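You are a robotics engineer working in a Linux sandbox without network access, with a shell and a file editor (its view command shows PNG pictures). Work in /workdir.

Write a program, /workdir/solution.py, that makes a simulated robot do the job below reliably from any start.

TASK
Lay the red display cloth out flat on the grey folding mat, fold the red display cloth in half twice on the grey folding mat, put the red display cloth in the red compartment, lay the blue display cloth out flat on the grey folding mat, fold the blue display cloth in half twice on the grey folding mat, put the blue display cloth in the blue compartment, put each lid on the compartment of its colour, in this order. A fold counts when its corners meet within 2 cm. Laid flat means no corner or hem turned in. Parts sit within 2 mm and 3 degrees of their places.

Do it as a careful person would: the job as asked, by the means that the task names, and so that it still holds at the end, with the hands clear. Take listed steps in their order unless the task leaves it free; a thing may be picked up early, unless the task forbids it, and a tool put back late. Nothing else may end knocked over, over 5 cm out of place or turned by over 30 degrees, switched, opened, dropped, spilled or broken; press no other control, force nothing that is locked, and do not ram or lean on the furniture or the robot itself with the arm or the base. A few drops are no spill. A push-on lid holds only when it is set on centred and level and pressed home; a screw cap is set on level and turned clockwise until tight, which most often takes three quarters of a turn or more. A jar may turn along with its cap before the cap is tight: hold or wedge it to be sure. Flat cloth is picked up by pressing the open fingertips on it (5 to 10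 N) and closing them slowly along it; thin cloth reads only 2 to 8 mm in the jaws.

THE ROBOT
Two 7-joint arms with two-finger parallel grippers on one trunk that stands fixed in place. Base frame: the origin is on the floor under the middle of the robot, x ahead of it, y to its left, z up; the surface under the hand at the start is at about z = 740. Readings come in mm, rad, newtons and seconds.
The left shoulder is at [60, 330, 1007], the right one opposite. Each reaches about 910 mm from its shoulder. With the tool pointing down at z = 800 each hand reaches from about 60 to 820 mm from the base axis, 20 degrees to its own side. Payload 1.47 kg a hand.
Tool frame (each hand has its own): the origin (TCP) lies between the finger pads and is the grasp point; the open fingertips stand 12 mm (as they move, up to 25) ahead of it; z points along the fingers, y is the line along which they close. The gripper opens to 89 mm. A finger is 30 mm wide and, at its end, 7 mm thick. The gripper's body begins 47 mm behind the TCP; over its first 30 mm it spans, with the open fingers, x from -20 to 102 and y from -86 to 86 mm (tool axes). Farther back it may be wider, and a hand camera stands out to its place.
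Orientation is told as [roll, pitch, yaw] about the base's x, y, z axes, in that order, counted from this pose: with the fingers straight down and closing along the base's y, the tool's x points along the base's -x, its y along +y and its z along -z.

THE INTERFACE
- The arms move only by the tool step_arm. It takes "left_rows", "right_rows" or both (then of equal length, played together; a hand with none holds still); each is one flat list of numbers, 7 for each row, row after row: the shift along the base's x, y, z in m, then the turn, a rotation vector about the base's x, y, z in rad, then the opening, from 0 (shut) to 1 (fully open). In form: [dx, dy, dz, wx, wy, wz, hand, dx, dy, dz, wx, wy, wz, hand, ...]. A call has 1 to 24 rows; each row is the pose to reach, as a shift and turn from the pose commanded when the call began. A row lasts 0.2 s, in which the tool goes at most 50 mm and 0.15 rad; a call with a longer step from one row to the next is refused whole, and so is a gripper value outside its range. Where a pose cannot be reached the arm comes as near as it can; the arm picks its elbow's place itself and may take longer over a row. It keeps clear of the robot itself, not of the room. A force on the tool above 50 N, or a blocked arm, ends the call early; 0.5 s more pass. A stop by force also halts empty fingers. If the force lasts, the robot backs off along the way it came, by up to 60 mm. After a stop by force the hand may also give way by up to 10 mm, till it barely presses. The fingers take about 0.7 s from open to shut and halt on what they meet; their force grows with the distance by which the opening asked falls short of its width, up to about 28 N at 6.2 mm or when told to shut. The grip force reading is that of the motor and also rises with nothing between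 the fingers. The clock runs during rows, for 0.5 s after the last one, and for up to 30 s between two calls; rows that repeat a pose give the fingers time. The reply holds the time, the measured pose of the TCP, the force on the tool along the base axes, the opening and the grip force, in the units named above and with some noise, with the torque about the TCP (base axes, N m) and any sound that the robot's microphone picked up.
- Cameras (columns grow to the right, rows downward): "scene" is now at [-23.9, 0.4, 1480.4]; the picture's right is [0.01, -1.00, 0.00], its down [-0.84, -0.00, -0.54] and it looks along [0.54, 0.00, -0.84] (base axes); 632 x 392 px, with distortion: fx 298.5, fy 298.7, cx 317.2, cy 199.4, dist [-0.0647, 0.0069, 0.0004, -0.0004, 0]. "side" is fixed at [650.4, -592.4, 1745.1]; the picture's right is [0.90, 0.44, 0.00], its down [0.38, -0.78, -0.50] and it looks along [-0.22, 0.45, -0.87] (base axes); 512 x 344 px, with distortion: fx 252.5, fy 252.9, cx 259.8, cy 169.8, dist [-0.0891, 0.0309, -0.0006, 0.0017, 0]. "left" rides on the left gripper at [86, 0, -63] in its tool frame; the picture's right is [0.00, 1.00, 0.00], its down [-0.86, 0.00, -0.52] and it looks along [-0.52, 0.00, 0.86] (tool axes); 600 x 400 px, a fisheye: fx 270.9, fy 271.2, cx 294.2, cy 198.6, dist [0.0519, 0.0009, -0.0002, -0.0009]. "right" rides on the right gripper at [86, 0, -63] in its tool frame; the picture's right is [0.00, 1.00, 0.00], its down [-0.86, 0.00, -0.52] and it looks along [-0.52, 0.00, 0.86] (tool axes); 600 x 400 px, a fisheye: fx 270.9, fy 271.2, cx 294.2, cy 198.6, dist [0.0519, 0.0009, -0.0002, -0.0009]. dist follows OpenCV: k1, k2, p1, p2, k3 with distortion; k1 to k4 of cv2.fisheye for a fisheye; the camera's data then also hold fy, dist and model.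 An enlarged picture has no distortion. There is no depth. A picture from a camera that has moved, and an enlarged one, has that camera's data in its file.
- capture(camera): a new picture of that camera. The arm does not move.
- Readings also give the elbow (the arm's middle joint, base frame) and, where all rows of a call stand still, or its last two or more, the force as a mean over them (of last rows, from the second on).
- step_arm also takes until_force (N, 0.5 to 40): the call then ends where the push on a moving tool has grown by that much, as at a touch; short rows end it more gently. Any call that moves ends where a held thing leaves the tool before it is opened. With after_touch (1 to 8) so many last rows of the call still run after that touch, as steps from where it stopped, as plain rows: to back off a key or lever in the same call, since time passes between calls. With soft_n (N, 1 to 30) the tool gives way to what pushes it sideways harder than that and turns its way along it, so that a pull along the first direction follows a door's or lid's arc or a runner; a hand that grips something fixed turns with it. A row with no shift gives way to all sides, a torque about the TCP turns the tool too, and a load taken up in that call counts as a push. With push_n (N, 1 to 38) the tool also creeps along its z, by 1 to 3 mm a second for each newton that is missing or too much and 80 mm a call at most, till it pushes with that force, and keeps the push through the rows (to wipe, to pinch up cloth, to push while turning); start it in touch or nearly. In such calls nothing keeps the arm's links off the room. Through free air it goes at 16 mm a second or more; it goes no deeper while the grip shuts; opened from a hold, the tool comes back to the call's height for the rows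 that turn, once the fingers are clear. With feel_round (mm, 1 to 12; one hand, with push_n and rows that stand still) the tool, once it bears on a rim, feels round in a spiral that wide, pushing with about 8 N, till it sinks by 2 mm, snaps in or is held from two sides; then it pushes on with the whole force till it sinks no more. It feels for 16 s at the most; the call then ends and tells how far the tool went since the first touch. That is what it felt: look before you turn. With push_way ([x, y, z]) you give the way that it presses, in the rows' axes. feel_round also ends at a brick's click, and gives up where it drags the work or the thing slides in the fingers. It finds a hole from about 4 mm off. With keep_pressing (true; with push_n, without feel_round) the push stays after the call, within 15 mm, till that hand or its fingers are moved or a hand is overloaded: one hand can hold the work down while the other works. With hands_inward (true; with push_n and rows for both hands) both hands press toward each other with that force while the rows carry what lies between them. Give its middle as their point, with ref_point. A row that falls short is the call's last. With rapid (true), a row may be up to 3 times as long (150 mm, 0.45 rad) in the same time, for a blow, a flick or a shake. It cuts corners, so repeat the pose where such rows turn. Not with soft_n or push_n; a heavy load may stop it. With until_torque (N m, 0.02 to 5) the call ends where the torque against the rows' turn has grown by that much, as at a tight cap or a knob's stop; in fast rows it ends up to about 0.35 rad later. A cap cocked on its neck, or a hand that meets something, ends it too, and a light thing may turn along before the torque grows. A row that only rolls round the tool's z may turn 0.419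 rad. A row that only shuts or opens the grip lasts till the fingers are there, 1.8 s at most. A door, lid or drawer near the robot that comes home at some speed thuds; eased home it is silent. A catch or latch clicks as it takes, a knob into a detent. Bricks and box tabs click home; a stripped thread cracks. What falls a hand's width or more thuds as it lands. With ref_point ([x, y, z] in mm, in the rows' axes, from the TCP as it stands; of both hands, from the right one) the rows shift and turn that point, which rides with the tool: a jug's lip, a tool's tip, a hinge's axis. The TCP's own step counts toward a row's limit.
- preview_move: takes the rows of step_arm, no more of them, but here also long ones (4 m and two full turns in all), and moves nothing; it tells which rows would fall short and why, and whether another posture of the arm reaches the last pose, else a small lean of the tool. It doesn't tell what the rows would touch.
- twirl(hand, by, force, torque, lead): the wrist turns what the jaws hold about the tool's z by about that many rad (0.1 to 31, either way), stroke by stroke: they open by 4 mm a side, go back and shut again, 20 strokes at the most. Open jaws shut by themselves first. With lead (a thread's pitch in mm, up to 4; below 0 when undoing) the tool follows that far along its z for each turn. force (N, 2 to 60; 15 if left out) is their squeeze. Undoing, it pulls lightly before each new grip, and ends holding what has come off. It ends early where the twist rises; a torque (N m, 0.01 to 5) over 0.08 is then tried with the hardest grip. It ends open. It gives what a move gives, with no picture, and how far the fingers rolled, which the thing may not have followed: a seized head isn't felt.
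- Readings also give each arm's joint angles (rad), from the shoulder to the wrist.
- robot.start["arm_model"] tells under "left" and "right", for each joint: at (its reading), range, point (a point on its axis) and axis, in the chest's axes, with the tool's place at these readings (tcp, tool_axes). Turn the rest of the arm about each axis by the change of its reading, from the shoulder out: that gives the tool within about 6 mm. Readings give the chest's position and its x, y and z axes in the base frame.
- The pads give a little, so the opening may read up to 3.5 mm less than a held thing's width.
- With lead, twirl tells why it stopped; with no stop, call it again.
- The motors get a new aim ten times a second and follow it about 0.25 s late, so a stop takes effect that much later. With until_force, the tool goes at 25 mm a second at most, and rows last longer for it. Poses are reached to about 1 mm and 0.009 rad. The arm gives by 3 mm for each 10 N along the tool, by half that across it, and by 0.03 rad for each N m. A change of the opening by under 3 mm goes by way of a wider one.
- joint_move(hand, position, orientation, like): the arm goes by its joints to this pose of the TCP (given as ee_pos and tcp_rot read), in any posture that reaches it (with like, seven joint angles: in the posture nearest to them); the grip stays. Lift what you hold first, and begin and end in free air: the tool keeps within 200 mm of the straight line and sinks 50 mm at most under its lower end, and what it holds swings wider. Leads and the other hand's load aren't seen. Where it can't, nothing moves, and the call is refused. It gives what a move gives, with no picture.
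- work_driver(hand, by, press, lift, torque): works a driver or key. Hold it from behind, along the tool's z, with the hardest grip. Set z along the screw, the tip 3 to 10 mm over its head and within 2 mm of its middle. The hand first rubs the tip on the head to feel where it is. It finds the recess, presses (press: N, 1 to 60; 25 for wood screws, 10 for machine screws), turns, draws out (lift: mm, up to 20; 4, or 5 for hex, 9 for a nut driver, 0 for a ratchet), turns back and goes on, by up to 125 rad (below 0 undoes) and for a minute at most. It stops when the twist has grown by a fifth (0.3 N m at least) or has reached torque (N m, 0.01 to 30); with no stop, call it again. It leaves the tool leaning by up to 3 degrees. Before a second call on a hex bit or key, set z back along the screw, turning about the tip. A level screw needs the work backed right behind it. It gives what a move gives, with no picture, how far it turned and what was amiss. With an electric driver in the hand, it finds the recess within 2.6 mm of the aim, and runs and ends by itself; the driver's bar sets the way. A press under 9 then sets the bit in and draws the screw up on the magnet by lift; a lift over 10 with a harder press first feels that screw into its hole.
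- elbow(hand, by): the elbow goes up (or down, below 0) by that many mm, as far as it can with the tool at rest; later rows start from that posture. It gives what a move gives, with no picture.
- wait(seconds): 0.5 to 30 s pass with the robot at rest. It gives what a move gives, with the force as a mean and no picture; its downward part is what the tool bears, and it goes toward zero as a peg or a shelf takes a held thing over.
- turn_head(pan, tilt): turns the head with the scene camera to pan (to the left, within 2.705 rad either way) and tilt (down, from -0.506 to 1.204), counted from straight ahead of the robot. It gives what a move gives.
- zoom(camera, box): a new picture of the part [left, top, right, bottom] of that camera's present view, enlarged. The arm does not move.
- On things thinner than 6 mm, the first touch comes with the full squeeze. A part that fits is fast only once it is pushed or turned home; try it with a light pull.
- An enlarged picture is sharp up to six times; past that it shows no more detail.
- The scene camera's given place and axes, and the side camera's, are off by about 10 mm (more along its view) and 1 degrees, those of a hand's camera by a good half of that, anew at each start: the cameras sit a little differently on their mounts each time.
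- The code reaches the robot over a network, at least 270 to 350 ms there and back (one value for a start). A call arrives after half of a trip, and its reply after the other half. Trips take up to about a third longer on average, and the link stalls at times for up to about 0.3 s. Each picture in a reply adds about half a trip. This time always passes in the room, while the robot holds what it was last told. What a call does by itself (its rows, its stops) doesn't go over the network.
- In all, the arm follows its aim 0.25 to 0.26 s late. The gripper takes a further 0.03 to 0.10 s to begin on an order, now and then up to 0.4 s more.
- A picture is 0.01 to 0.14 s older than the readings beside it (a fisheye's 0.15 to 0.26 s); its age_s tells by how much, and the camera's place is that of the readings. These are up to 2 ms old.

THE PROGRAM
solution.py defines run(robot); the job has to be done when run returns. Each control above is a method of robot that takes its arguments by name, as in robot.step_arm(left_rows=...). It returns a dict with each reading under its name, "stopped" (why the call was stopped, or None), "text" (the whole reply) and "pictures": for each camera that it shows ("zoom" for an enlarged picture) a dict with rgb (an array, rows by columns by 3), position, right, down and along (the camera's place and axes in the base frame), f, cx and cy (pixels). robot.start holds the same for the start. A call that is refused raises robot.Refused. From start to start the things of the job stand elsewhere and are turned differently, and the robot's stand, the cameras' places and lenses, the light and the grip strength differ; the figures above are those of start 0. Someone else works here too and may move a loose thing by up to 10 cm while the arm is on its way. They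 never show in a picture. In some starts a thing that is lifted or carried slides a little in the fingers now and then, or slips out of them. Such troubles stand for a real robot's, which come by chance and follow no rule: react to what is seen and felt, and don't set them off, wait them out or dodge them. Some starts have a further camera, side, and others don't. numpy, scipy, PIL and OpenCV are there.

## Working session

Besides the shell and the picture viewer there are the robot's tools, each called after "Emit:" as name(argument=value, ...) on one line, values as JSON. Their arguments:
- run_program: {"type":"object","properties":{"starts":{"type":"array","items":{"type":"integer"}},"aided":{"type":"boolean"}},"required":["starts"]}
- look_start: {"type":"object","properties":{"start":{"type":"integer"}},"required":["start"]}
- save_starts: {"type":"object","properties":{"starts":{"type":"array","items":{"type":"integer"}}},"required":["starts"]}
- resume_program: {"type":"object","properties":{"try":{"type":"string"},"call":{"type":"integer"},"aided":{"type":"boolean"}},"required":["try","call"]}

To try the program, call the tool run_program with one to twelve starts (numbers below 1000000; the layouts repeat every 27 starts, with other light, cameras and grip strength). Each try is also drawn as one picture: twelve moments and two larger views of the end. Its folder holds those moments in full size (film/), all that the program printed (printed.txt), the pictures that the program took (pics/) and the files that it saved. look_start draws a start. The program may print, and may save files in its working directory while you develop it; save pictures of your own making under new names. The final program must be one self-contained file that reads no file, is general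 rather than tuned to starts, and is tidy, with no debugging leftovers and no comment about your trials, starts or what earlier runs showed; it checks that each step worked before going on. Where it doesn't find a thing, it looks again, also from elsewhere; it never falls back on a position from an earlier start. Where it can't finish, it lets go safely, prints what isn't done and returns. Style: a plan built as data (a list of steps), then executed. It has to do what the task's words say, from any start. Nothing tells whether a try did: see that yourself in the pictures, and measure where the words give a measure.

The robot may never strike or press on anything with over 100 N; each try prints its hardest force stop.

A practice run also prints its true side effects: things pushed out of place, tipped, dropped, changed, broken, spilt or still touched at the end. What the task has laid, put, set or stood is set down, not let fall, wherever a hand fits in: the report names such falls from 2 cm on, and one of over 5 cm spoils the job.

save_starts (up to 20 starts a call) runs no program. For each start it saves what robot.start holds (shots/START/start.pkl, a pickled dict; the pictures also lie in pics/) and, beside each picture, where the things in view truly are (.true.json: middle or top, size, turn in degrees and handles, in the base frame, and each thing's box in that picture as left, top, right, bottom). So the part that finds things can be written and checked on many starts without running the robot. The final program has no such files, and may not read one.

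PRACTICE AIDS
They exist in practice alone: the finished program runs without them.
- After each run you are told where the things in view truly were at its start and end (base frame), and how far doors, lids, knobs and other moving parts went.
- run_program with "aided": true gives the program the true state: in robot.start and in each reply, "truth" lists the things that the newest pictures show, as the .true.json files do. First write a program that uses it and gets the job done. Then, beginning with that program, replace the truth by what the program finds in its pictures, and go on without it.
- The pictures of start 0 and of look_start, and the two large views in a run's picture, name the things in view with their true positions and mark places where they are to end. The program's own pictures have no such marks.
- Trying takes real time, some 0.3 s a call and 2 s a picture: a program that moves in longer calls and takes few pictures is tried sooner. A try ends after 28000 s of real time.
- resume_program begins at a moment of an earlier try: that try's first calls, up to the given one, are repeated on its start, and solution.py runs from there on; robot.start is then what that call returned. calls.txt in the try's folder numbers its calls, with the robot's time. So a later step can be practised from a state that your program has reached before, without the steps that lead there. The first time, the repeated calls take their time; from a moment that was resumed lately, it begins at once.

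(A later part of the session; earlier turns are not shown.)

```bash
cd /workdir; cat dev/job.py
```

```text
# ---------------------------------------------------------------- the steps

HEAD_TURNS = ((0.0, 0.0), (0.45, 0.0), (-0.45, 0.0), (0.0, -0.3))
EMPTY_WIDTH, PROPPED_WIDTH = 0.6, 6.8
FOLD_RISE, FOLD_FALL = ((0.1, 36), (0.3, 72), (0.5, 84)), ((0.65, 76), (0.85, 46), (0.97, 20))
FLATTEN_ROUNDS = 12
AT, APART, IRONING_ROWS, STOW_AT = 56, 85, 5, 56
CAMERAS_OUT = {hand: SIDE[hand] * np.pi / 2 for hand in HANDS}
SEATED_Z = BOX_TOP + LID_THICKNESS - PLUG_DEPTH
LID_NUDGES = ((0, 0), (0, 0), (1, 1), (-1, -1), (1, -1), (-1, 1))


class Job:
    """The steps of the plan. Each one checks its result and raises Setback if that isn't right."""

    def __init__(self, robot):
        self.robot = robot
        self.arms = Arms(robot)
        self.eyes = Eyes(robot, self.arms)
        self.mat = self.box = self.work = self.cloth = self.view = self.lid_taken_at = None
        self.cloth_outline = {}

    # Finding things

    def head_views(self, xy):
        """Views from the head, the first one aimed at xy and the others round it."""
        for pan, tilt in HEAD_TURNS:
            aim = np.array([heading(xy) + pan, min(np.arctan2(740, np.linalg.norm(xy)), 1.15) + tilt])
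            if distance(aim, self.arms.reading["head pan, tilt"]) > 0.1:
                self.arms.reading = self.robot.turn_head(pan=float(aim[0]), tilt=float(aim[1]))
            yield self.eyes.look("scene")

    def overviews(self, xy, hand):
        """Wide views of the table round xy: from the head, from the hand, then from the head again as it turns."""
        from_head = self.head_views(self.mat.xy)
        yield next(from_head)
        for facing in (-0.8, 0.8):
            yield self.look_down(xy, hand=hand, height=450, facing=self.arms.bearing(hand, xy) + facing)
        yield from from_head

    def look_down(self, xy, radius=None, hand=None, height=410, facing=None, offset=(0.0, 0.0)):
        arms = self.arms
        hand = hand or min(HANDS, key=lambda hand: arms.range_to(hand, xy))
        if facing is None:
            facing = np.clip(arms.pose[hand].facing, arms.bearing(hand, xy) - 1.8, arms.bearing(hand, xy) + 1.8)
        arms.travel({hand: arms.vantage(hand, xy, height, facing, offset), OTHER[hand]: arms.aside(OTHER[hand], xy)})
        return self.eyes.look(hand, ring(xy, radius) if radius else None)

    def survey(self):
        """Finds the mat and uses it to true up the cameras and the fingertips' height."""
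        arms = self.arms
        ahead = np.array([540.0, 0.0])
        arms.travel({hand: arms.aside(hand, ahead).shifted(z=100) for hand in HANDS})
        for view in self.head_views(ahead):
            mat = find_mat(view)
            if mat:
                break
        else:
            raise Setback("the mat is not to be seen")
        pictures = [("scene", self.eyes.look("scene", ring(mat.xy, 290)).picture)]
        for hand in HANDS:
            bearing = arms.bearing(hand, mat.xy)
            for facing in bearing + np.sign(arms.pose[hand].facing - bearing) * np.array([2.0, 0.0, -2.0]):
                pictures.append((hand, self.look_down(mat.xy, 260, hand, 390, facing, 150 * towards(facing)).picture))
        self.mat, seen = self.eyes.calibrate(pictures, mat)
        if min(seen) < 0.3:
            raise Setback("the cameras do not agree about the mat")
        self.work = Spot(*self.mat.at(np.clip(self.mat.local((480, 0)), (-46, -12), (35, 5))), self.mat.yaw)
        hover = {hand: Pose(self.work.at((-60, SIDE[hand] * 95)), MAT_Z + 12, SIDE[hand] * 1.4, opening=30) for hand in HANDS}
        arms.travel(hover)
        for hand, pose in hover.items():
            if not arms.attempt({hand: pose.shifted(z=-24)}, speed=8, until_force=3):
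                raise Setback("the mat was not felt")
            arms.height_error[hand] += arms.pose[hand].z - MAT_Z
            arms.take_bearings([hand])
            arms.move({hand: pose})
        self.see_box()

    def search_cloth(self, colour):
        self.clear_view(self.mat.xy)
        for view in self.overviews(self.mat.at((0, 250)), "left"):
            found = {each_colour: find_cloth(view, each_colour, self.mat.xy, 600, 3) for each_colour in COLOURS}
            self.cloth_outline.update({name: outline for name, outline in found.items() if outline is not None})
            if found[colour] is not None:
                return found[colour].mean(axis=0)
        raise Setback(f"the {colour} cloth is not to be seen")

    def see_cloth(self, colour, near=None, radius=215):
        """Looks at the cloth from above, and searches for it if it is not wholly within the radius."""
        for _ in range(4):
            near = self.search_cloth(colour) if near is None else near
            view = self.look_down(near, radius)
            outline = find_cloth(view, colour, near, radius + 20, 1)
            if outline is not None and np.linalg.norm(outline - near, axis=1).max() < radius:
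                self.cloth_outline[colour], self.cloth, self.view = outline, Cloth(outline), view
                return self.cloth
            near, radius = None if outline is None else enclosing(outline)[0].xy, 230
        raise Setback(f"the {colour} cloth is not to be seen as a whole")

    def see_box(self, hand="right"):
        """Measures the box from above, and searches for it if it is not where it was."""
        for _ in range(3):
            if self.box is None:
                self.clear_view(self.mat.at((0, -200)))
                sights = (find_box(view, self.mat.xy) for view in self.overviews(self.mat.at((0, -280)), hand))
                self.box = next((box for box, seen in sights if seen > 0.55), None)
            if self.box:
                view = self.look_down(self.box.xy, 230, hand, 380, self.facing_along(hand, self.box.xy, self.box.yaw + np.pi / 2))
                box, seen = BOX.fit(view, self.box)
                self.box = box if seen > 0.65 else None
            if self.box:
                return view
        raise Setback("the box is not to be seen")

    def box_stands(self):
        """Whether the head still sees the box where it was measured."""
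        box, seen = BOX.fit(self.eyes.look("scene", ring(self.box.xy, 230)), self.box, (10, 4))
        return seen > 0.3 and distance(box.xy, self.box.xy) < 5 and abs(box.yaw - self.box.yaw) < 0.03

    def clear_view(self, xy):
        self.arms.travel({hand: self.arms.aside(hand, xy).shifted(z=130) for hand in HANDS})

    def facing_along(self, hand, xy, direction):
        bearing = self.arms.bearing(hand, xy)
        options = [facing for facing in direction + np.pi * np.arange(-3, 4) if abs(facing - bearing) < WRIST_ROLL - 0.3]
        return min(options, key=lambda facing: abs(facing - self.arms.pose[hand].facing))

    # Handling cloth

    def ground(self, xy):
        return MAT_Z if (np.abs(self.mat.local(xy)) < MAT.size / 2 + 22).all() else TABLE_Z

    def astride(self, grip, facing):
        """The pose with one finger on the cloth and the other beside its hem."""
        depth, margin, _, tilt, _ = grip.pinch
        xy = grip.xy + grip.inward * (depth - margin) / 2
        facing += wrap(heading(grip.inward) + np.pi / 2 - facing, np.pi)
        return Pose(xy, self.ground(xy), facing, tilt * grip.inward, depth + margin)

    @staticmethod
    def closed(grip, pose):
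        """The pose in which the fingers meet that began astride the grip."""
        return pose.shifted(grip.inward * pose.opening * (grip.pinch.meet - 0.5)).but(opening=3.3, lean=grip.inward * grip.pinch.last_tilt)

    def effort(self, hand, grip, pose):
        """How awkward a pinch is for the arm; infinite if it is too much so, or if the box or the mat's edge is in the way."""
        rock = self.arms.rock(hand, [pose, self.closed(grip, pose)])
        room = 20 + 25 * np.abs(self.box.axes @ grip.inward)
        off_mat = (np.abs(self.mat.local(grip.xy + grip.pinch.depth * grip.inward)) - MAT.size / 2).max()
        fits = (rock is not None and self.arms.range_to(hand, pose.xy) > NEAREST_REACH and self.arms.can_face(hand, pose)
                and (np.abs(self.box.local(pose.xy)) > BOX.size / 2 + room).any() and not 0 < off_mat < 24)
        return 6 * np.linalg.norm(rock) if fits else np.inf

    def deal_out(self, grips):
        """Gives the grips to the hands. Returns the grips and poses by hand, or None if the arms can't take them."""
        options = []
        if len(grips) == 1:
            for hand, extra in (("left", 0), ("right", 4)):
                pose = self.astride(grips[0], self.facing_along(hand, grips[0].xy, heading(grips[0].inward) + np.pi / 2))
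                options.append((self.effort(hand, grips[0], pose) + extra, {hand: grips[0]}, {hand: pose}))
        for (left, right), cameras_out in product(permutations(grips, 2), product((1, -1), repeat=2)):
            turn = wrap(heading(left.xy - right.xy) - np.pi / 2)
            dealt = {"left": left, "right": right}
            poses = {hand: self.astride(dealt[hand], turn + out * SIDE[hand] * np.pi / 2) for hand, out in zip(HANDS, cameras_out)}
            if abs(turn) < 2.0 and self.arms.clearance(poses) > 14:
                effort = sum(self.effort(hand, dealt[hand], poses[hand]) for hand in HANDS)
                options.append((effort + abs(turn) - 0.3 * sum(cameras_out), dealt, poses))
        effort, *best = min(options, key=lambda option: option[0], default=(np.inf,))
        return best if effort < np.inf else None

    def pinch(self, grips, poses):
        """Presses the fingers down astride the hem, closes them slowly and lifts it a little."""
        arms = self.arms
        above, pressed, met = {}, {}, {}
        for hand, pose in poses.items():
            stages = [pose, pose, self.closed(grips[hand], pose)]
            rock = arms.rock(hand, stages)
            if rock is None:
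                raise Unfolded("the cloth lies out of reach")
            press = -2 - arms.range_to(hand, pose.xy) / 130
            above[hand], pressed[hand], met[hand] = (stage.but(lean=stage.lean + rock).shifted(30 * rock, z)
                                                     for stage, z in zip(stages, (20, press, press)))
        arms.travel({**{OTHER[hand]: arms.aside(OTHER[hand], pose.xy) for hand, pose in poses.items()}, **above})
        arms.take_bearings(poses)
        shut = each(met, lambda pose: pose.but(opening=0).shifted(z=1))
        stopped = arms.attempt((pressed, 5), (met, max(pose.opening for pose in poses.values()) / 4),
                               (each(met, lambda pose: pose.shifted(z=0.5)), 2), (shut, 2))
        for shift in (3, 6, -3):
            propped = {hand: pose.shifted(grips[hand].inward * shift) for hand, pose in met.items()
                       if arms.width(hand) > PROPPED_WIDTH and grips[hand].pinch.meet == 0}
            if stopped or propped:
                shut.update(each(propped, lambda pose: pose.but(opening=0)))
                stopped = arms.attempt(({**shut, **each(propped, lambda pose: pose.but(opening=17).shifted(z=1))}, 3), (shut, 4))
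        raised = {hand: pose.shifted(grips[hand].inward * 6, 24) for hand, pose in shut.items()}
        if arms.attempt(raised, speed=80):
            arms.move(raised, least_rows=2)
        self.check_holding(poses)

    def check_holding(self, hands):
        if min(map(self.arms.width, hands)) < EMPTY_WIDTH:
            raise Setback("the cloth is not in the fingers")

    def release(self, hands, away):
        """Opens the fingers a little and draws them off the hem."""
        self.check_holding(hands)
        opened = {hand: self.arms.pose[hand].shifted(3 * away).but(opening=16) for hand in hands}
        self.arms.move((opened, 3), (each(opened, lambda pose: pose.shifted(8 * away, 40)), 3))

    def stroke(self, hems, facings, layers, length=40):
        """Pins the cloth with one finger while the other one, just clear of it, strokes the hem out flat."""
        arms = self.arms

        def spread(opening, clear=1 + 0.5 * layers):
            lean = clear / (opening + FINGER_THICKNESS + 2)
            return {hand: Pose(hem.xy + hem.inward * (length + 11 - opening / 2), MAT_Z + 1.2 * layers - 3,
                               self.astride(hem, facings[hand]).facing, -lean * hem.inward, opening) for hand, hem in hems.items()}

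        above = each(spread(4), lambda pose: pose.shifted(z=34))
        if max(distance(pose.xy, arms.pose[hand].xy) for hand, pose in above.items()) < 70:
            arms.move(above, least_rows=3)
        else:
            arms.travel({**{OTHER[hand]: arms.aside(OTHER[hand], pose.xy) for hand, pose in above.items()}, **above})
        arms.take_bearings(hems)
        arms.move((spread(4), 4), spread(12), spread(26), spread(length), spread(length, 0),
                  (spread(length, 0), IRONING_ROWS), least_rows=2)
        arms.move(each(spread(length), lambda pose: pose.shifted(z=36)), least_rows=2)

    def smooth_corners(self, cloth):
        near_right, far_right, far_left, near_left = cloth.corners()
        for corners in ((far_left, far_right), (near_left, near_right)):
            hems = {hand: Grip(corner, unit(cloth.middle - corner)) for hand, corner in zip(HANDS, corners)}
            self.stroke(hems, CAMERAS_OUT, 1)

    def let_go(self):
        """Sets down whatever the hands still hold, a lid where it came from and cloth on the mat, and opens them."""
        arms = self.arms
        holding = {hand: pose for hand, pose in arms.pose.items() if pose.opening == 0 and arms.width(hand) >= EMPTY_WIDTH}
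        with suppress(Setback, self.robot.Refused):
            if holding and self.lid_taken_at:
                arms.travel({"right": self.lid_taken_at.shifted(z=15)})
                arms.attempt({"right": self.lid_taken_at.shifted(z=-2)}, speed=20, until_force=4)
            elif holding:
                inward = self.mat.axes[1] * max(0, -110 - min(self.mat.local(pose.xy)[1] for pose in holding.values()))
                if inward.any():
                    arms.travel(each(arms.pose, lambda pose: pose.shifted(inward).but(z=max(pose.z, CLEAR_Z))))
                arms.attempt(each(holding, lambda pose: pose.shifted(inward).but(z=MAT_Z + 12)), speed=120)
        self.lid_taken_at = None
        arms.attempt(each(arms.pose, lambda pose: pose.but(opening=max(pose.opening, 40)).shifted(z=4)), least_rows=3)

    # Laying out flat

    def lay_flat(self, colour):
        """Hangs the cloth from ever better grips and drags it down on the mat till it lies flat."""
        near, let_go, spreads = None, [], []
        for done in range(FLATTEN_ROUNDS):
            cloth = self.see_cloth(colour, near)
            if self.in_the_way(OTHER[colour]):
                self.pull_aside(OTHER[colour])
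                cloth = self.see_cloth(colour)
            if cloth.lies_open() and self.on_mat(cloth):
                self.smooth_corners(cloth)
                cloth = self.see_cloth(colour, cloth.middle)
                if cloth.lies_flat(max(0, done - 6)) and self.on_mat(cloth):
                    return
            stalled = len(spreads) > 2 and cloth.spread < min(spreads[-2] + 0.05, 0.85)
            options = cloth.side_pairs() if cloth.spread > 0.93 else []
            options += cloth.triangle_pairs(let_go, len(spreads) != 2) if 0 < len(spreads) < 4 and len(let_go) == 2 and cloth.spread < 0.55 else []
            options += cloth.hem_pairs(let_go) if cloth.spread > (0.4 if spreads else 0.52) and not stalled else []
            options += cloth.head_and_tail_pairs(let_go) if len(let_go) == 1 else []
            grips, poses = self.first_to_suit(options + cloth.single_grips(let_go))
            try:
                spreads = spreads + [cloth.spread] if len(grips) == 2 else []
                self.pinch(grips, poses)
                near, let_go = self.spread_out() if len(grips) == 2 else self.drag_out(colour, *grips)
            except Setback as setback:
                print(f"Trying again: {setback}.")
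                near = np.mean([self.arms.pose[hand].xy for hand in grips] + [cloth.middle], axis=0)
                let_go = [grip.xy for grip in grips.values()] * 2
                self.let_go()
        raise Setback(f"the {colour} cloth does not come flat")

    def first_to_suit(self, options):
        for dealt in filter(None, map(self.deal_out, options)):
            return dealt
        raise Setback("the cloth lies out of reach")

    def in_the_way(self, colour):
        """Whether the last look showed a cloth that is still to be done on the middle of the mat."""
        top = TopView(self.view, self.work.at((10, 0)), 145, MAT_Z, 3)
        return colour in self.cloth_outline and any(True for _ in top.patches(colour, 300))

    def pull_aside(self, colour):
        cloth = self.see_cloth(colour)
        grips, poses = self.first_to_suit(sorted(cloth.single_grips([]), key=lambda option: -option[0].xy[1]))
        self.pinch(grips, poses)
        for hand in grips:
            held = self.arms.pose[hand].but(lean=(0, 0))
            goal = held.but(xy=self.work.at((110, 420 if hand == "left" else 200)), z=MAT_Z + 12)
            self.arms.move({hand: held.shifted(z=60)}, {hand: goal.shifted(z=60), OTHER[hand]: self.arms.aside(OTHER[hand], goal.xy)},
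                           {hand: goal})
        self.let_go()

    def on_mat(self, cloth):
        """Whether the cloth lies on the mat, and squarely enough before the robot to be folded."""
        turn = wrap(cloth.yaw - self.work.yaw, np.pi / 2)
        return (np.abs(self.mat.local(cloth.outline)) < MAT.size / 2).all() and abs(turn) < 0.3 and distance(cloth.middle, self.work.xy) < 60

    def drag_out(self, colour, hand):
        """Hangs the cloth from one hand and trails it across the mat. Returns its middle and where it was let go."""
        def crowding(lane):
            other = self.cloth_outline.get(OTHER[colour])
            room = np.inf if other is None else cdist(np.linspace(*lane, 9), other).min()
            return max(0, 120 - room) + max(0, self.arms.range_to(hand, lane[1]) - 680) + max(0, 330 - self.arms.range_to(hand, lane[0]))

        side = SIDE[hand]
        start, end = min(((self.mat.at((a, 65 + side * 195)), self.mat.at((b, 65 - side * 160)))
                          for a in (-60, -100, -140, -20, 20) for b in (-40, -90, -140)), key=crowding)
        way = unit(end - start)
        held = self.arms.pose[hand].but(lean=(0, 0))
        hanging = held.but(xy=start, z=MAT_Z + 1.5 * CLOTH_SIDE, facing=self.facing_along(hand, (start + end) / 2, heading(way) + np.pi / 2))
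        self.arms.move({hand: held.shifted(z=120)},
                       {hand: held.blend(hanging, 0.4).but(z=hanging.z), OTHER[hand]: self.arms.aside(OTHER[hand], end)},
                       {hand: hanging})
        self.check_holding([hand])
        self.arms.move({hand: hanging.but(xy=start + 15 * way, z=hanging.z - 60)},
                       {hand: hanging.but(xy=end, z=MAT_Z + 8)}, speed=220)
        self.release([hand], way)
        return end - 0.6 * CLOTH_SIDE * way, [end + 15 * way]

    def spread_out(self):
        """Stretches the cloth between the hands and trails it toward the robot. Returns as drag_out does."""
        arms, work = self.arms, self.work
        held = dict(arms.pose)
        middle, gap = (held["left"].xy + held["right"].xy) / 2, held["left"].xy - held["right"].xy
        turn, span, aside = wrap(work.yaw + np.pi / 2 - heading(gap)), np.linalg.norm(gap) - 8, 0.0
        facings = {hand: pose.facing + turn + wrap(work.yaw + np.pi / 2 - pose.facing - turn, np.pi) for hand, pose in held.items()}

        def abreast(ahead, height):
            return {hand: Pose(work.at((ahead, aside + SIDE[hand] * span / 2)), MAT_Z + height, facings[hand]) for hand in HANDS}

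        def swung(t):
            frame = Spot(*(middle + t * (work.xy - middle)), work.yaw - (1 - t) * turn)
            return {hand: held[hand].blend(pose, t).but(xy=frame.at((0, SIDE[hand] * span / 2)), z=pose.z - 200 * (1 - t) ** 2)
                    for hand, pose in abreast(0, 280).items()}

        arms.move(*map(swung, np.linspace(0, 1, 6)))
        self.check_holding(HANDS)
        span = 1.45 * CLOTH_SIDE
        arms.attempt(abreast(0, 280), speed=22, until_force=2.5)
        self.check_holding(HANDS)
        span = distance(arms.pose["left"].xy, arms.pose["right"].xy) - 8
        end, aside = 22 - CLOTH_SIDE / 2, max(0.0, span - CLOTH_SIDE) / 2
        arms.move(abreast(10, 280), abreast(end + 300, 275), abreast(end + 285, 225), abreast(end + 55, 40), abreast(end, 15), speed=200)
        self.release(HANDS, -work.axes[0])
        return work.at((-15, aside)), [work.at((end - 15, aside + SIDE[hand] * (span / 2 + 15))) for hand in HANDS]

    # Folding

    def trail(self, ends, way, floor, length, check=lambda: None):
        """Lifts a folded cloth by its crease till it hangs, and trails it down along the way till the hands are at their ends."""
        arms = self.arms

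        def short_by(behind, height):
            return each(ends, lambda pose: pose.shifted(-behind * way).but(z=floor + height))

        arms.move({hand: arms.pose[hand].but(z=MAT_Z + length + 15, lean=(0, 0)) for hand in ends},
                  short_by(length + 45, length + 20), speed=100)
        check()
        self.check_holding(ends)
        arms.move(short_by(length + 20, length), short_by(30, 35), short_by(0, 10), speed=100)
        self.release(ends, way)

    def fold(self, colour, move, pinch, is_ready, is_folded):
        """Makes the folding move, again if it left the cloth as it was."""
        for extra in (0, 3, 6):
            near = self.cloth.middle
            try:
                move(colour, pinch._replace(depth=pinch.depth + extra, margin=pinch.margin + extra), *self.cloth.corners())
            except Setback as setback:
                print(f"Trying again: {setback}.")
                self.let_go()
            if is_folded(self.see_cloth(colour, near)):
                return
            if not is_ready(self.cloth):
                break
        raise Unfolded(f"the corners of the {colour} cloth do not meet")

    def fold_once(self, colour):
        self.fold(colour, self.halve, ONE_LAYER, Cloth.lies_open, Cloth.lies_halved)

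    def fold_again(self, colour):
        self.fold(colour, self.quarter, TWO_LAYERS, Cloth.lies_halved, Cloth.lies_quartered)

    def halve(self, colour, pinch, near_right, far_right, far_left, near_left):
        left, right = (near_left + far_left) / 2, (near_right + far_right) / 2
        crease = unit(left - right)
        grips = {hand: Grip((left + right) / 2 + SIDE[hand] * APART * crease, across(crease), pinch) for hand in HANDS}
        self.pinch(grips, {hand: self.astride(grip, CAMERAS_OUT[hand]) for hand, grip in grips.items()})
        way = -self.work.axes[0]
        ends = {hand: Pose(self.work.at((-45, SIDE[hand] * APART)), 0, self.work.yaw + CAMERAS_OUT[hand]) for hand in HANDS}
        self.trail(ends, way, MAT_Z, CLOTH_SIDE / 2 - pinch.depth)
        self.stroke({hand: Grip(pose.xy + pinch.depth * way, -way) for hand, pose in ends.items()}, CAMERAS_OUT, 2)

    def quarter(self, colour, pinch, near_right, far_right, far_left, near_left):
        hand = min(HANDS, key=lambda hand: self.arms.range_to(hand, self.cloth.middle))
        near, far = (near_left + near_right) / 2, (far_left + far_right) / 2
        crease = unit(far - near)
        grip = Grip(near + AT * crease, across(crease), pinch)
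        self.pinch({hand: grip}, {hand: self.astride(grip, 0)})
        self.trail({hand: Pose(self.work.at((-10, -45)), 0, self.work.yaw)}, -self.work.axes[1], MAT_Z, CLOTH_SIDE / 2 - pinch.depth)

    # Putting away

    def compartment(self, colour):
        return Spot(*self.box.at(COMPARTMENT_AT[colour]), self.box.yaw)

    def carry_packet(self, goal, floor, check=lambda: None):
        """Takes the folded cloth by its spine and trails it to the goal."""
        arms, hand = self.arms, "right"
        grip = self.cloth.side_grip(RIGHT, STOW_AT, FOUR_LAYERS)
        self.pinch({hand: grip}, {hand: self.astride(grip, 0)})
        length = self.cloth.sides()[1] - grip.pinch.depth
        end = np.array([STOW_AT - self.cloth.sides()[0] / 2, self.cloth.sides()[1] / 2 - length - 8])

        def over(behind, z):
            return {hand: Pose(goal.at(end + (0, behind)), z, goal.yaw)}

        arms.move(over(135, MAT_Z + 40), speed=100)
        check()
        self.check_holding([hand])
        arms.move(over(125, floor + 60), over(50, floor + 62), over(5, floor + 36), over(0, floor + 10), speed=100)
        self.release([hand], -goal.axes[1])

    def stow(self, colour):
        self.see_box()
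        if not self.see_cloth(colour, self.cloth.middle, 130).lies_quartered():
            raise Unfolded(f"the {colour} cloth is no longer folded")
        self.carry_packet(self.compartment(colour), BOX_FLOOR, self.box_stands)
        self.cloth_outline.pop(colour)
        self.see_box()

    # Lids

    def see_lid(self, colour):
        for view in self.overviews(self.box.at((0, -200)), "right"):
            lid = find_lid(view, colour, self.box.at((0, -150)), TABLE_Z + LID_THICKNESS)
            if lid:
                view = self.look_down(lid.xy, 190, "right", 300, self.arms.bearing("right", lid.xy))
                lid = find_lid(view, colour, lid.xy, np.clip(lid.z, TABLE_Z + LID_THICKNESS, BOX_TOP))
            if lid:
                return lid
        raise Setback(f"the {colour} lid is not to be seen")

    def take_lid(self, lid):
        """Grips the lid by its knob, after a last look that it is still there, and lifts it. Returns it as lifted."""
        arms, hand = self.arms, "right"
        high = arms.reachable(hand, Pose(lid.xy, CLEAR_Z + 10, arms.bearing(hand, lid.xy), opening=60))
        arms.travel({hand: high.but(z=lid.z + 35)})
        close = lid.fit(self.eyes.look(hand))
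        if close.seen < 0.4 or distance(close.middle, lid.middle) > 12:
            raise Setback(f"the {lid.colour} lid has moved")
        arms.take_bearings([hand])
        grasp = high.but(xy=close.xy, z=close.z + 2.5 + 30 * close.tilt, opening=45)
        self.lid_taken_at = grasp.but(opening=0)
        arms.move(({hand: grasp}, 4), ({hand: grasp.but(opening=18).shifted(z=0.4)}, 4), {hand: self.lid_taken_at})
        if arms.width(hand) < 12:
            raise Setback(f"the {lid.colour} lid's knob was missed")
        return self.carry_lid(close, close.moved((0, 0, 12), Rotation.identity()), speed=40)

    def carry_lid(self, lid, *goals, **options):
        """Moves the hand so that the lid in it goes through the goals. Returns where the lid then should be."""
        arms, hand = self.arms, "right"
        arms.take_bearings([hand])
        start, waypoints = arms.pose[hand], []
        for goal in goals:
            turn = goal.turn * lid.turn.inv()
            waypoints.append({hand: Pose.of_tool(goal.middle + turn.apply(start.tcp - lid.middle), turn * start.rotation, start.facing, 0)})
        trouble = arms.attempt(*waypoints, **options)
        if arms.width(hand) < 12 or (trouble and "until_force" not in options):
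            raise Setback(f"the {lid.colour} lid was not carried: {trouble}")
        end = arms.measured(hand)
        turn = end.rotation * start.rotation.inv()
        return lid.moved(end.tcp + turn.apply(lid.middle - start.tcp) - lid.middle, turn)

    def seat_lid(self, lid):
        """Lines the held lid up just over its compartment and presses it home."""
        def over_seat(height, nudge=(0, 0)):
            yaw = lid.yaw + wrap(self.box.yaw - lid.yaw, np.pi / 2)
            return Lid.level(lid.colour, Spot(*self.compartment(lid.colour).at(nudge), yaw), SEATED_Z + height)

        for nudge in LID_NUDGES:
            lid = self.carry_lid(lid, lid.moved((0, 0, SEATED_Z + 45 - lid.z), Rotation.identity()), over_seat(45), speed=130)
            if not self.box_stands():
                back = dict(self.arms.pose)
                self.see_box("left")
                self.arms.travel(back)
                lid = self.carry_lid(lid.fit(self.eyes.look("right")), over_seat(45), speed=130)
            goal = over_seat(PLUG_DEPTH + 3, nudge)
            for _ in range(5):
                lid = lid.fit(self.eyes.look("right"))
                if distance(lid.xy, goal.xy) < 0.5 and abs(lid.z - goal.z) < 2 and (goal.turn * lid.turn.inv()).magnitude() < 0.012:
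                    break
                lid = self.carry_lid(lid, goal, speed=40)
            lid = self.carry_lid(lid, over_seat(-6, nudge), speed=8, until_force=8).fit(self.eyes.look("right"))
            if lid.z < SEATED_Z + 2 and lid.tilt < 0.02:
                return
        raise Setback(f"the {lid.colour} lid does not go home")

    def lid_is_on(self, colour, view):
        seat = Lid.level(colour, self.compartment(colour), SEATED_Z)
        lid = seat.fit(view)
        return (lid.seen > 0.7 and distance(lid.xy, seat.xy) < 1.9 and -6 < lid.z - seat.z < 2
                and (lid.turn * seat.turn.inv()).magnitude() < 0.025)

    def put_lid(self, colour):
        if self.lid_is_on(colour, self.see_box()):
            return
        self.seat_lid(self.take_lid(self.see_lid(colour)))
        opened = self.arms.pose["right"].but(opening=45).shifted(z=0.5)
        self.arms.move(({"right": opened}, 4), ({"right": opened.shifted(z=40)}, 3))
        self.lid_taken_at = None
        if not self.lid_is_on(colour, self.see_box()):
            raise Setback(f"the {colour} lid does not sit right")

    def withdraw(self):
        """Lifts the open hands clear of everything."""
        self.arms.attempt(each(self.arms.pose, lambda pose: pose.but(z=max(pose.z, TABLE_Z + 200))))
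```

```bash
cd /workdir; cat dev/cloth.py dev/plan.py; cat dev/exp8.py dev/res.py dev/exp5.py dev/mock.py dev/show.sh
```

```text
# ---------------------------------------------------------------- reading a cloth's shape

# A pinch begins with one finger depth mm in from the grip's point and the other margin mm out from it, the first one
# higher by tilt. They meet at the outer finger (meet 0), which draws the top layer along, or at the inner one (meet 1).
Pinch = namedtuple("Pinch", "depth margin meet tilt last_tilt")
HEM, PLEAT = Pinch(24, 8, 0.0, 0.03, 0.04), Pinch(19, 19, 0.5, 0.0, 0.0)
ONE_LAYER, TWO_LAYERS, FOUR_LAYERS = PLEAT, PLEAT, Pinch(30, 8, 1.0, 0.03, 0.05)
Grip = namedtuple("Grip", "xy inward pinch", defaults=[HEM])
Tip = namedtuple("Tip", "index xy angle bluntness")
RIGHT, LEFT, NEAR = 0, 2, 3


class Cloth:
    """A cloth as seen from above: its outline, anticlockwise with a point for every mm, and the tips on it."""

    def __init__(self, outline):
        points = gaussian_filter1d(outline, 1.2, axis=0, mode="wrap")
        area = cv2.contourArea(points.astype(np.float32), True)
        points = np.vstack([points, points[:1]])[::1 if area > 0 else -1]
        along = np.r_[0, np.cumsum(np.linalg.norm(np.diff(points, axis=0), axis=1))]
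        self.outline = np.stack([np.interp(np.arange(along[-1]), along, values) for values in points.T], axis=1)
        self.spread = abs(area) / CLOTH_SIDE ** 2
        self.middle, self.yaw = self.outline.mean(axis=0), wrap(enclosing(self.outline)[0].yaw, np.pi / 2)
        coarse, fine = self.angles(0, 14), self.angles(0, 5)
        wide = self.angles(5, 30)
        indices = np.flatnonzero((coarse == minimum_filter1d(coarse, 25, mode="wrap")) & (coarse < 150))
        self.tips = [Tip(k, self.outline[k], wide[k], fine[k]) for k in indices]

    def point(self, index):
        return self.outline[np.asarray(index) % len(self.outline)]

    def angles(self, near, far):
        """The inner angle, in degrees, between the stretches of outline on either side of each point."""
        k = np.arange(len(self.outline))
        ahead, behind = ((self.point(k + way * far) - self.point(k + way * near)) @ [1, 1j] for way in (1, -1))
        return np.degrees(np.angle(behind * ahead.conj()) + 0.6) % 360 - np.degrees(0.6)

    def bulges(self, first, length):
        """How far the outline stands out of, and falls back from, the chord over a stretch of it."""
        points = self.point(first + np.sign(length) * np.arange(abs(length) + 1))
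        inward = (points - points[0]) @ across(unit(points[-1] - points[0])) * np.sign(length)
        return -inward.min(), inward.max()

    def straight_run(self, tip, way):
        return next((run for run in range(20, 260, 4) if max(self.bulges(tip.index + 3 * way, way * run)) > 4), 260)

    def grip(self, tip, way, along=15):
        """A grip on the hem, so far from the tip along the outline (way is 1 or -1)."""
        k = tip.index + way * int(along)
        return Grip(self.point(k), way * across(unit(self.point(k + 16 * way) - self.point(k - 10 * way))))

    def edge_grip(self, xy, inward, pinch):
        """A grip where a finger that comes in along the line through xy meets the cloth."""
        in_line = self.outline[np.abs((self.outline - xy) @ across(inward)) < FINGER_WIDTH / 2]
        return Grip(xy + inward * ((in_line - xy) @ inward).min(), inward, pinch)

    def side_grip(self, side, along, pinch=HEM):
        """A grip on a side of the cloth, so far from its first corner (or back from its second one, below zero)."""
        first, second = np.roll(self.corners(), -side, axis=0)[:2]
        hem = unit(second - first)
        return self.edge_grip((first if along > 0 else second) + along * hem, across(hem), pinch)

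    def extremes(self):
        """The indices of the four outermost points: near right, far right, far left, near left."""
        return [int(np.argmax(self.outline @ towards(self.yaw + np.pi / 4 * k))) for k in (-3, -1, 1, 3)]

    def corners(self):
        """Where the sides would meet at the four outermost points if no corner were bent."""
        return np.array([squared_corner(self.point(k + np.arange(-40, 41)), self.yaw, self.point(k) - self.middle)
                         for k in self.extremes()])

    def sides(self):
        """The lengths of the right, far, left and near side."""
        return np.linalg.norm(np.roll(self.corners(), -1, axis=0) - self.corners(), axis=1)

    def corners_cut(self):
        """How much is missing at each corner."""
        return cdist(self.corners(), self.outline).min(axis=1)

    def lies_open(self):
        return self.spread > 0.95 and self.sides().min() > 0.94 * CLOTH_SIDE

    def lies_flat(self, slack=0.0):
        return (self.spread > 0.99 - slack / 400 and self.sides().min() > CLOTH_SIDE - 4 - slack
                and self.corners_cut().max() < 7 + slack)

    def lies_halved(self):
        return 0.46 < self.spread < 0.58 and (np.abs(self.sides() - [128, 258, 128, 258]) < 14).all()

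    def lies_quartered(self):
        return 0.22 < self.spread < 0.31 and (np.abs(self.sides() - 130) < 16).all()

    def side_pairs(self):
        """Grips for a cloth that lies open. Taken by its far side it is turned over, so tucked-under corners come on top."""
        along = 15 + 1.4 * np.maximum(self.corners_cut() - 4, 0)
        right, far, left, near = ((self.side_grip(side, along[side]), self.side_grip(side, -along[side - 3])) for side in range(4))
        round_the_corner = [(right[1], far[1]), (right[1], left[0])]
        return [far, *round_the_corner, near] if along[1:3].max() > 19 else [far, near, *round_the_corner]

    def triangle_pairs(self, let_go, pleat):
        """Grips for a cloth that was held by opposite corners: one of these, and the upper of the two at the apex."""
        ends = [min(self.tips, key=lambda tip: distance(tip.xy, xy)) for xy in let_go]
        base = unit(ends[1].xy - ends[0].xy)
        apex = max(self.tips, key=lambda tip: abs((tip.xy - ends[0].xy) @ across(base)))
        if distance(ends[0].xy, ends[1].xy) < 1.2 * CLOTH_SIDE or apex.angle > 125 or abs((apex.xy - ends[0].xy) @ across(base)) < 95:
            return []
        pairs = []
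        for end in ends:
            way = 1 if (apex.index - end.index) % len(self.outline) < len(self.outline) / 2 else -1
            top = Grip(apex.xy + 36 * unit(self.middle - apex.xy), base, PLEAT) if pleat else self.grip(apex, -way)
            pairs.append((self.grip(end, way, 22), top))
        return pairs

    def hem_pairs(self, let_go):
        """Pairs of grips at what may be the two ends of one hem, the likeliest first."""
        options = []
        for a, b in permutations(self.tips, 2):
            length, span = (b.index - a.index) % len(self.outline), distance(a.xy, b.xy)
            if not 0.74 * CLOTH_SIDE < span < 1.04 * CLOTH_SIDE or length > 1.3 * CLOTH_SIDE:
                continue
            out, back = self.bulges(a.index, length)
            doubt = max(0, 0.96 * CLOTH_SIDE - span) / 25 + max(0, span - CLOTH_SIDE) / 5 + max(0, out - 6) / 10 + max(0, back - 8) / 20
            for tip in (a, b):
                doubt += max(0, tip.angle - 96) / 10 + max(0, 82 - tip.angle) / 40 + max(0, tip.bluntness - 125) / 25
                doubt += 0.4 * any(distance(tip.xy, xy) < 35 for xy in let_go)
            if doubt < 3:
                options += [(doubt + 0.8 * (first == second), (self.grip(a, first), self.grip(b, second)))
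                            for first, second in ((1, -1), (1, 1), (-1, -1))]
        return [grips for _, grips in sorted(options, key=lambda option: option[0])]

    def head_and_tail_pairs(self, let_go):
        """Grips for a cloth that was dragged out by one point. Its tail is a free corner; stretched between the head
        and the hem beside that corner, the cloth keeps just one fold, which leaves a whole hem uncovered."""
        tail = max(self.tips, key=lambda tip: distance(tip.xy, let_go[0]))
        head = max(self.tips, key=lambda tip: distance(tip.xy, tail.xy))
        length = distance(head.xy, tail.xy)
        if length < 1.08 * CLOTH_SIDE:
            return []
        shorter, (run, way) = sorted((self.straight_run(tail, way), way) for way in (1, -1))
        free = length > 1.27 * CLOTH_SIDE and 72 < tail.angle < 110 and shorter[0] > 50 and run > 70
        along = min(run - 35, 55) if free else 15
        return [(self.grip(head, side, 18), self.grip(tail, way, along)) for side in (-way, way)]

    def single_grips(self, let_go):
        """Grips at the tips, those most like a free corner first."""
        def doubt(tip):
            return (max(tip.angle, 70) + tip.bluntness - 0.3 * distance(tip.xy, self.middle)
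                    + 80 * any(distance(tip.xy, xy) < 45 for xy in let_go))

        return [(self.grip(tip, pick((1, -1), key=lambda way: (self.straight_run(tip, way), way)), along),)
                for along, pick in ((17, max), (17, min), (55, max)) for tip in sorted(self.tips, key=doubt)]


# ---------------------------------------------------------------- the plan

# back tells how many steps to go back when the cloth has come unfolded.
Step = namedtuple("Step", "words action arguments tries back")

PLAN = [
    Step("find the mat and the box", Job.survey, (), 3, 0),
    *(step for colour in COLOURS for step in (
        Step(f"lay the {colour} cloth out flat on the mat", Job.lay_flat, (colour,), 4, 0),
        Step(f"fold the {colour} cloth in half", Job.fold_once, (colour,), 6, 1),
        Step(f"fold the {colour} cloth in half again", Job.fold_again, (colour,), 6, 2),
        Step(f"put the {colour} cloth in the {colour} compartment", Job.stow, (colour,), 6, 3))),
    *(Step(f"put the {colour} lid on the {colour} compartment", Job.put_lid, (colour,), 6, 0) for colour in COLOURS),
]


def run(robot):
    job, done, setbacks = Job(robot), 0, Counter()
    while done < len(PLAN) and setbacks[done] < PLAN[done].tries:
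        step = PLAN[done]
        try:
            step.action(job, *step.arguments)
            print(f"Done: {step.words}.")
            done += 1
        except (Setback, robot.Refused) as setback:
            print(f"Could not {step.words}: {setback}.")
            job.let_go()
            setbacks[done] += 1
            if isinstance(setback, Unfolded) and setbacks[done] < step.tries:
                done -= step.back
    job.withdraw()
    for step in PLAN[done:]:
        print(f"Not done: {step.words}.")
trace('trail','carry_packet')
def run(robot):
    r,j=restored(robot,700)
    try:
        j.see_cloth('red',j.work.xy);j.fold_once('red');j.fold_again('red');j.stow('red');print('STOWED',r.truth['red display cloth'])
    except BaseException: print(_tb.format_exc())

def restored(robot,limit):
    r=Spy(robot,limit);st=dict(r.start);st.update(r.wait(seconds=0.5));st['arm_model']={h:{'point':[[60.,330*SIDE[h],0]]} for h in HANDS}
    st['pictures']={c:robot.capture(camera=c)['pictures'][c] for c in('scene',*HANDS)};r.start=st;j=Job(r)
    R={320.2: ({'scene': [4.521079026501903, 9.078422851827533, -11.55954153813177, -0.00993995400065368, 0.005596746251966469, 0.020770589303515392], 'right': [-5.019695327652332, 4.447328888996845, -3.4708802942557404, -0.0025087825608753893, 0.004698574397311853, 0.0004710237536689477], 'left': [2.3210476451876394, 0.023250257582804496, -4.4685715602923155, -0.006507270589016474, -0.002772193474651235, -0.0005973051295277609]}, {'scene': [1.0001109139307898, 0.9994158598542945, 1.0004738043188164], 'right': [0.9639302330709356, 0.9977495674878691, 1.0413141245521762], 'left': [1.0224901593982618, 0.9869855663742698, 0.9912674933502599]}, [539.4453715649328, -14.101494238974764, 0.006688488488197339], [524.5632085394615, -296.63690549952184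, 0.005779803263510144], {'left': -0.6046665704951693, 'right': -0.6607179492473279}), 227.5: ({'scene': [-0.8887228607019687, 3.4608666894304743, 7.835247850514507, -0.018690620741731067, -0.014018924048883188, -0.0036641033431503317], 'right': [-7.945115129488913, 0.5046371856827373, 2.491123706698297, -0.007890748808619692, 0.010054724843449197, -0.004502256007545382], 'left': [0.06465999853443415, -0.35552618597928964, -8.705349432993064, -0.006633541405097666, -0.0042074332446250555, -0.0034595275454761608]}, {'scene': [0.9927127178127346, 0.9994307142302014, 1.0079734596859213], 'right': [0.9713550233004387, 1.005674385356219, 1.0244299291702805], 'left': [0.9799984944078687, 1.005255832047966, 1.0154154053344233]}, [440.02412688229094, -114.36608459069714, 0.0030661979105177234], [424.76657818424064, -397.2236873776993, 0.002204232273952565], {'left': -0.5739479706832117, 'right': -0.6739479706831207}), 383.0: ({'scene': [1.2944002133048675, -6.356818418845142, 20.315421210773753, -0.0058354471446409924, -0.0011005919344875882, 0.01635773968869787], 'right': [1.8325587983528833, 6.336244869973629, -5.354201293346718, 0.00040352846519878493, -0.0054778977340696425, 0.005033904788603056], 'left': [-0.6622084185169858, -2.636852356311631, -3.0890335308481323, -0.0013106450630289844, -0.00015128377291705942, 0.012002262549145425]}, {'scene': [0.9719147733762994, 1.0015674515282653, 1.0280998200237847], 'right': [0.9595776251243749, 1.0017270158345695, 1.042102109116304], 'left': [0.9602797039428274, 0.9967044897194407, 1.0467583428829392]}, [490.26169013846743, 84.74566204215407, 0.0007994850352679073], [475.2934540746876, -197.4807103206601, 0.0007639906619449652], {'left': -0.7958829010885938, 'right': -0.45994798001584514})};M,G,mat,box,H=R[min(R,key=lambda t:abs(t+1.5-st['time_s']))];print('BEGIN',_time.ctime())
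    j.eyes.mount.update({c:np.array(v) for c,v in M.items()});j.eyes.gains.update({c:np.array(v) for c,v in G.items()})
    j.mat=Spot(*mat);j.box=Spot(*box);j.arms.height_error=H;j.arms.take_bearings(HANDS)
    j.work=Spot(*j.mat.at(np.clip(j.mat.local((480, 0)), (-46, -12), (35, 5))), j.mat.yaw)
    return r,j
def run(robot):
    r=Spy(robot,1800)
    def peek(self,res,grips,poses):
        for h,g in grips.items():
            if g.pinch.margin>15: r.zoom(camera=h,box=[144,100,444,400]);print('   PINCHED',self.arms.width(h))
    _after(Job,'pinch',peek)
    def dragged(self,res):
        if self.lid_taken_at is None: r.capture(camera='right');print('   DRAGGED',r.truth.get(_looks[-1]['colour']+' display cloth'))
    _after(Job,'box_stands',dragged)
    _after(Job,'stow',lambda self,res,c:print('   STOWED',r.truth.get(c+' display cloth')))
    PLAN[:]=[s._replace(action=getattr(Job,s.action.__name__)) for s in PLAN]
    try: _run(r)
    except BaseException: print(_tb.format_exc())
import pickle,sys,traceback
exec(''.join(open(f'/workdir/dev/{n}.py').read() for n in('head','motion','vision','cloth','job','plan')))
class Fake:
    class Refused(Exception): pass
    def __init__(s,k):
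        s.start=pickle.load(open(f'/workdir/shots/{k}/start.pkl','rb'));s.r=dict(s.start);s.rot={h:Rotation.from_euler('y',np.pi) for h in HANDS};s.rows=0
    def step_arm(s,**k):
        s.r=dict(s.r,stopped=None,text='')
        for h in HANDS:
            if h+'_rows' in k:
                R=np.reshape(k[h+'_rows'],(-1,7));assert len(R)<=24
                P=np.vstack([np.zeros(7),R]);assert np.linalg.norm(np.diff(P[:,:3],axis=0),axis=1).max()<=.05*(3 if k.get('rapid') else 1)
                row=R[min(1,len(R)-1)] if 'until_force' in k else R[-1]
                if 'until_force' in k: s.r['stopped']='force'
                s.r[h+'_ee_pos']=list(np.add(s.r[h+'_ee_pos'],row[:3]*1e3));s.rot[h]=Rotation.from_rotvec(row[3:6])*s.rot[h]
                s.r[h+'_tcp_rot']=list((s.rot[h]*Rotation.from_euler('y',-np.pi)).as_euler('xyz'));s.r[h+'_grip_width']=max(s.w,row[6]*89)
        s.rows+=len(R);return s.r
    w=2.2
    def joint_move(s,**k): return s.r
    def turn_head(s,**k): return s.r
    def wait(s,**k): return s.r
    def capture(s,camera): return {'pictures':{camera:s.start['pictures'][camera]}}
    def zoom(s,camera,box): return {'pictures':{'zoom':s.start['pictures'][camera]}}
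def rect(c,a,b):
    P=c+np.array([[-a,-b],[a,-b],[a,b],[-a,b],[-a,-b]])/2
    return Cloth(np.vstack([np.linspace(p,q,200,endpoint=False) for p,q in zip(P,P[1:])]))
find_corner=lambda v,c,near,*o:near
if __name__=='__main__':
  for m in[(440,86),(490,-64),(640,86),(640,36),(590,-64),(440,-114),(540,-14)]:
    r=Fake(0);j=Job(r);j.mat=Spot(*m,0);j.box=Spot(m[0]-15,m[1]-283,0);j.work=Spot(*j.mat.at(np.clip(j.mat.local((480, 0)), (-46, -12), (35, 5))),0)
    def sc(colour,near=None,radius=215):
        j.view=j.look_down(j.work.xy if near is None else near,radius);j.cloth=nxt;j.cloth_outline[colour]=nxt.outline;return nxt
    j.see_cloth=sc;j.see_box=lambda hand='right':j.look_down(j.box.xy,230,hand,380,j.facing_along(hand,j.box.xy,np.pi/2));j.box_stands=lambda:True
    try:
        nxt=rect(j.mat.at((50,150)),120,150);j.pull_aside('blue')
        nxt=rect(j.work.xy,250,250);sc('red');g=j.first_to_suit(nxt.side_pairs());print(g[0]['right'].xy.round(),end='');nxt.single_grips([]);nxt.hem_pairs([]);j.pinch(*g);j.spread_out();j.lay_flat('red');j.smooth_corners(nxt)
        nxt=rect(j.work.xy+(62,0),124,250);j.fold_once('red')
        nxt=rect(j.work.xy+(62,-62),124,124);j.fold_again('red');j.stow('red');j.stow('blue');j.withdraw();print(m,'ok',r.rows)
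    except Exception: print(m,traceback.format_exc()[-500:])
#!/bin/bash
d=${1:-$(ls -d runs/* | tail -1)}; date; python3 dev/folds.py $d; rm -f pics/m.png
grep -E 'CLOTH|TRACE|STOWED|Error|Setback|Trying|TEST|!!' $d/log.txt | sed -E 's/ j[0-9.,-]+//g; s/ r[0-9]+ t[0-9.]+//; s/, /,/g; s/ flat \w+//; s/\. /,/g' | cut -c1-160
python3 dev/m.py 10 192 $d/t*.png; cp pics/m.png pics/m2.png; PACK=1 FIT=1 python3 dev/looks.py 320 6 $d
python3 -c "
import cv2,numpy as np
cv2.imwrite('pics/m.png',np.vstack([cv2.imread('pics/m.png'),cv2.imread('pics/m2.png')]))"
```

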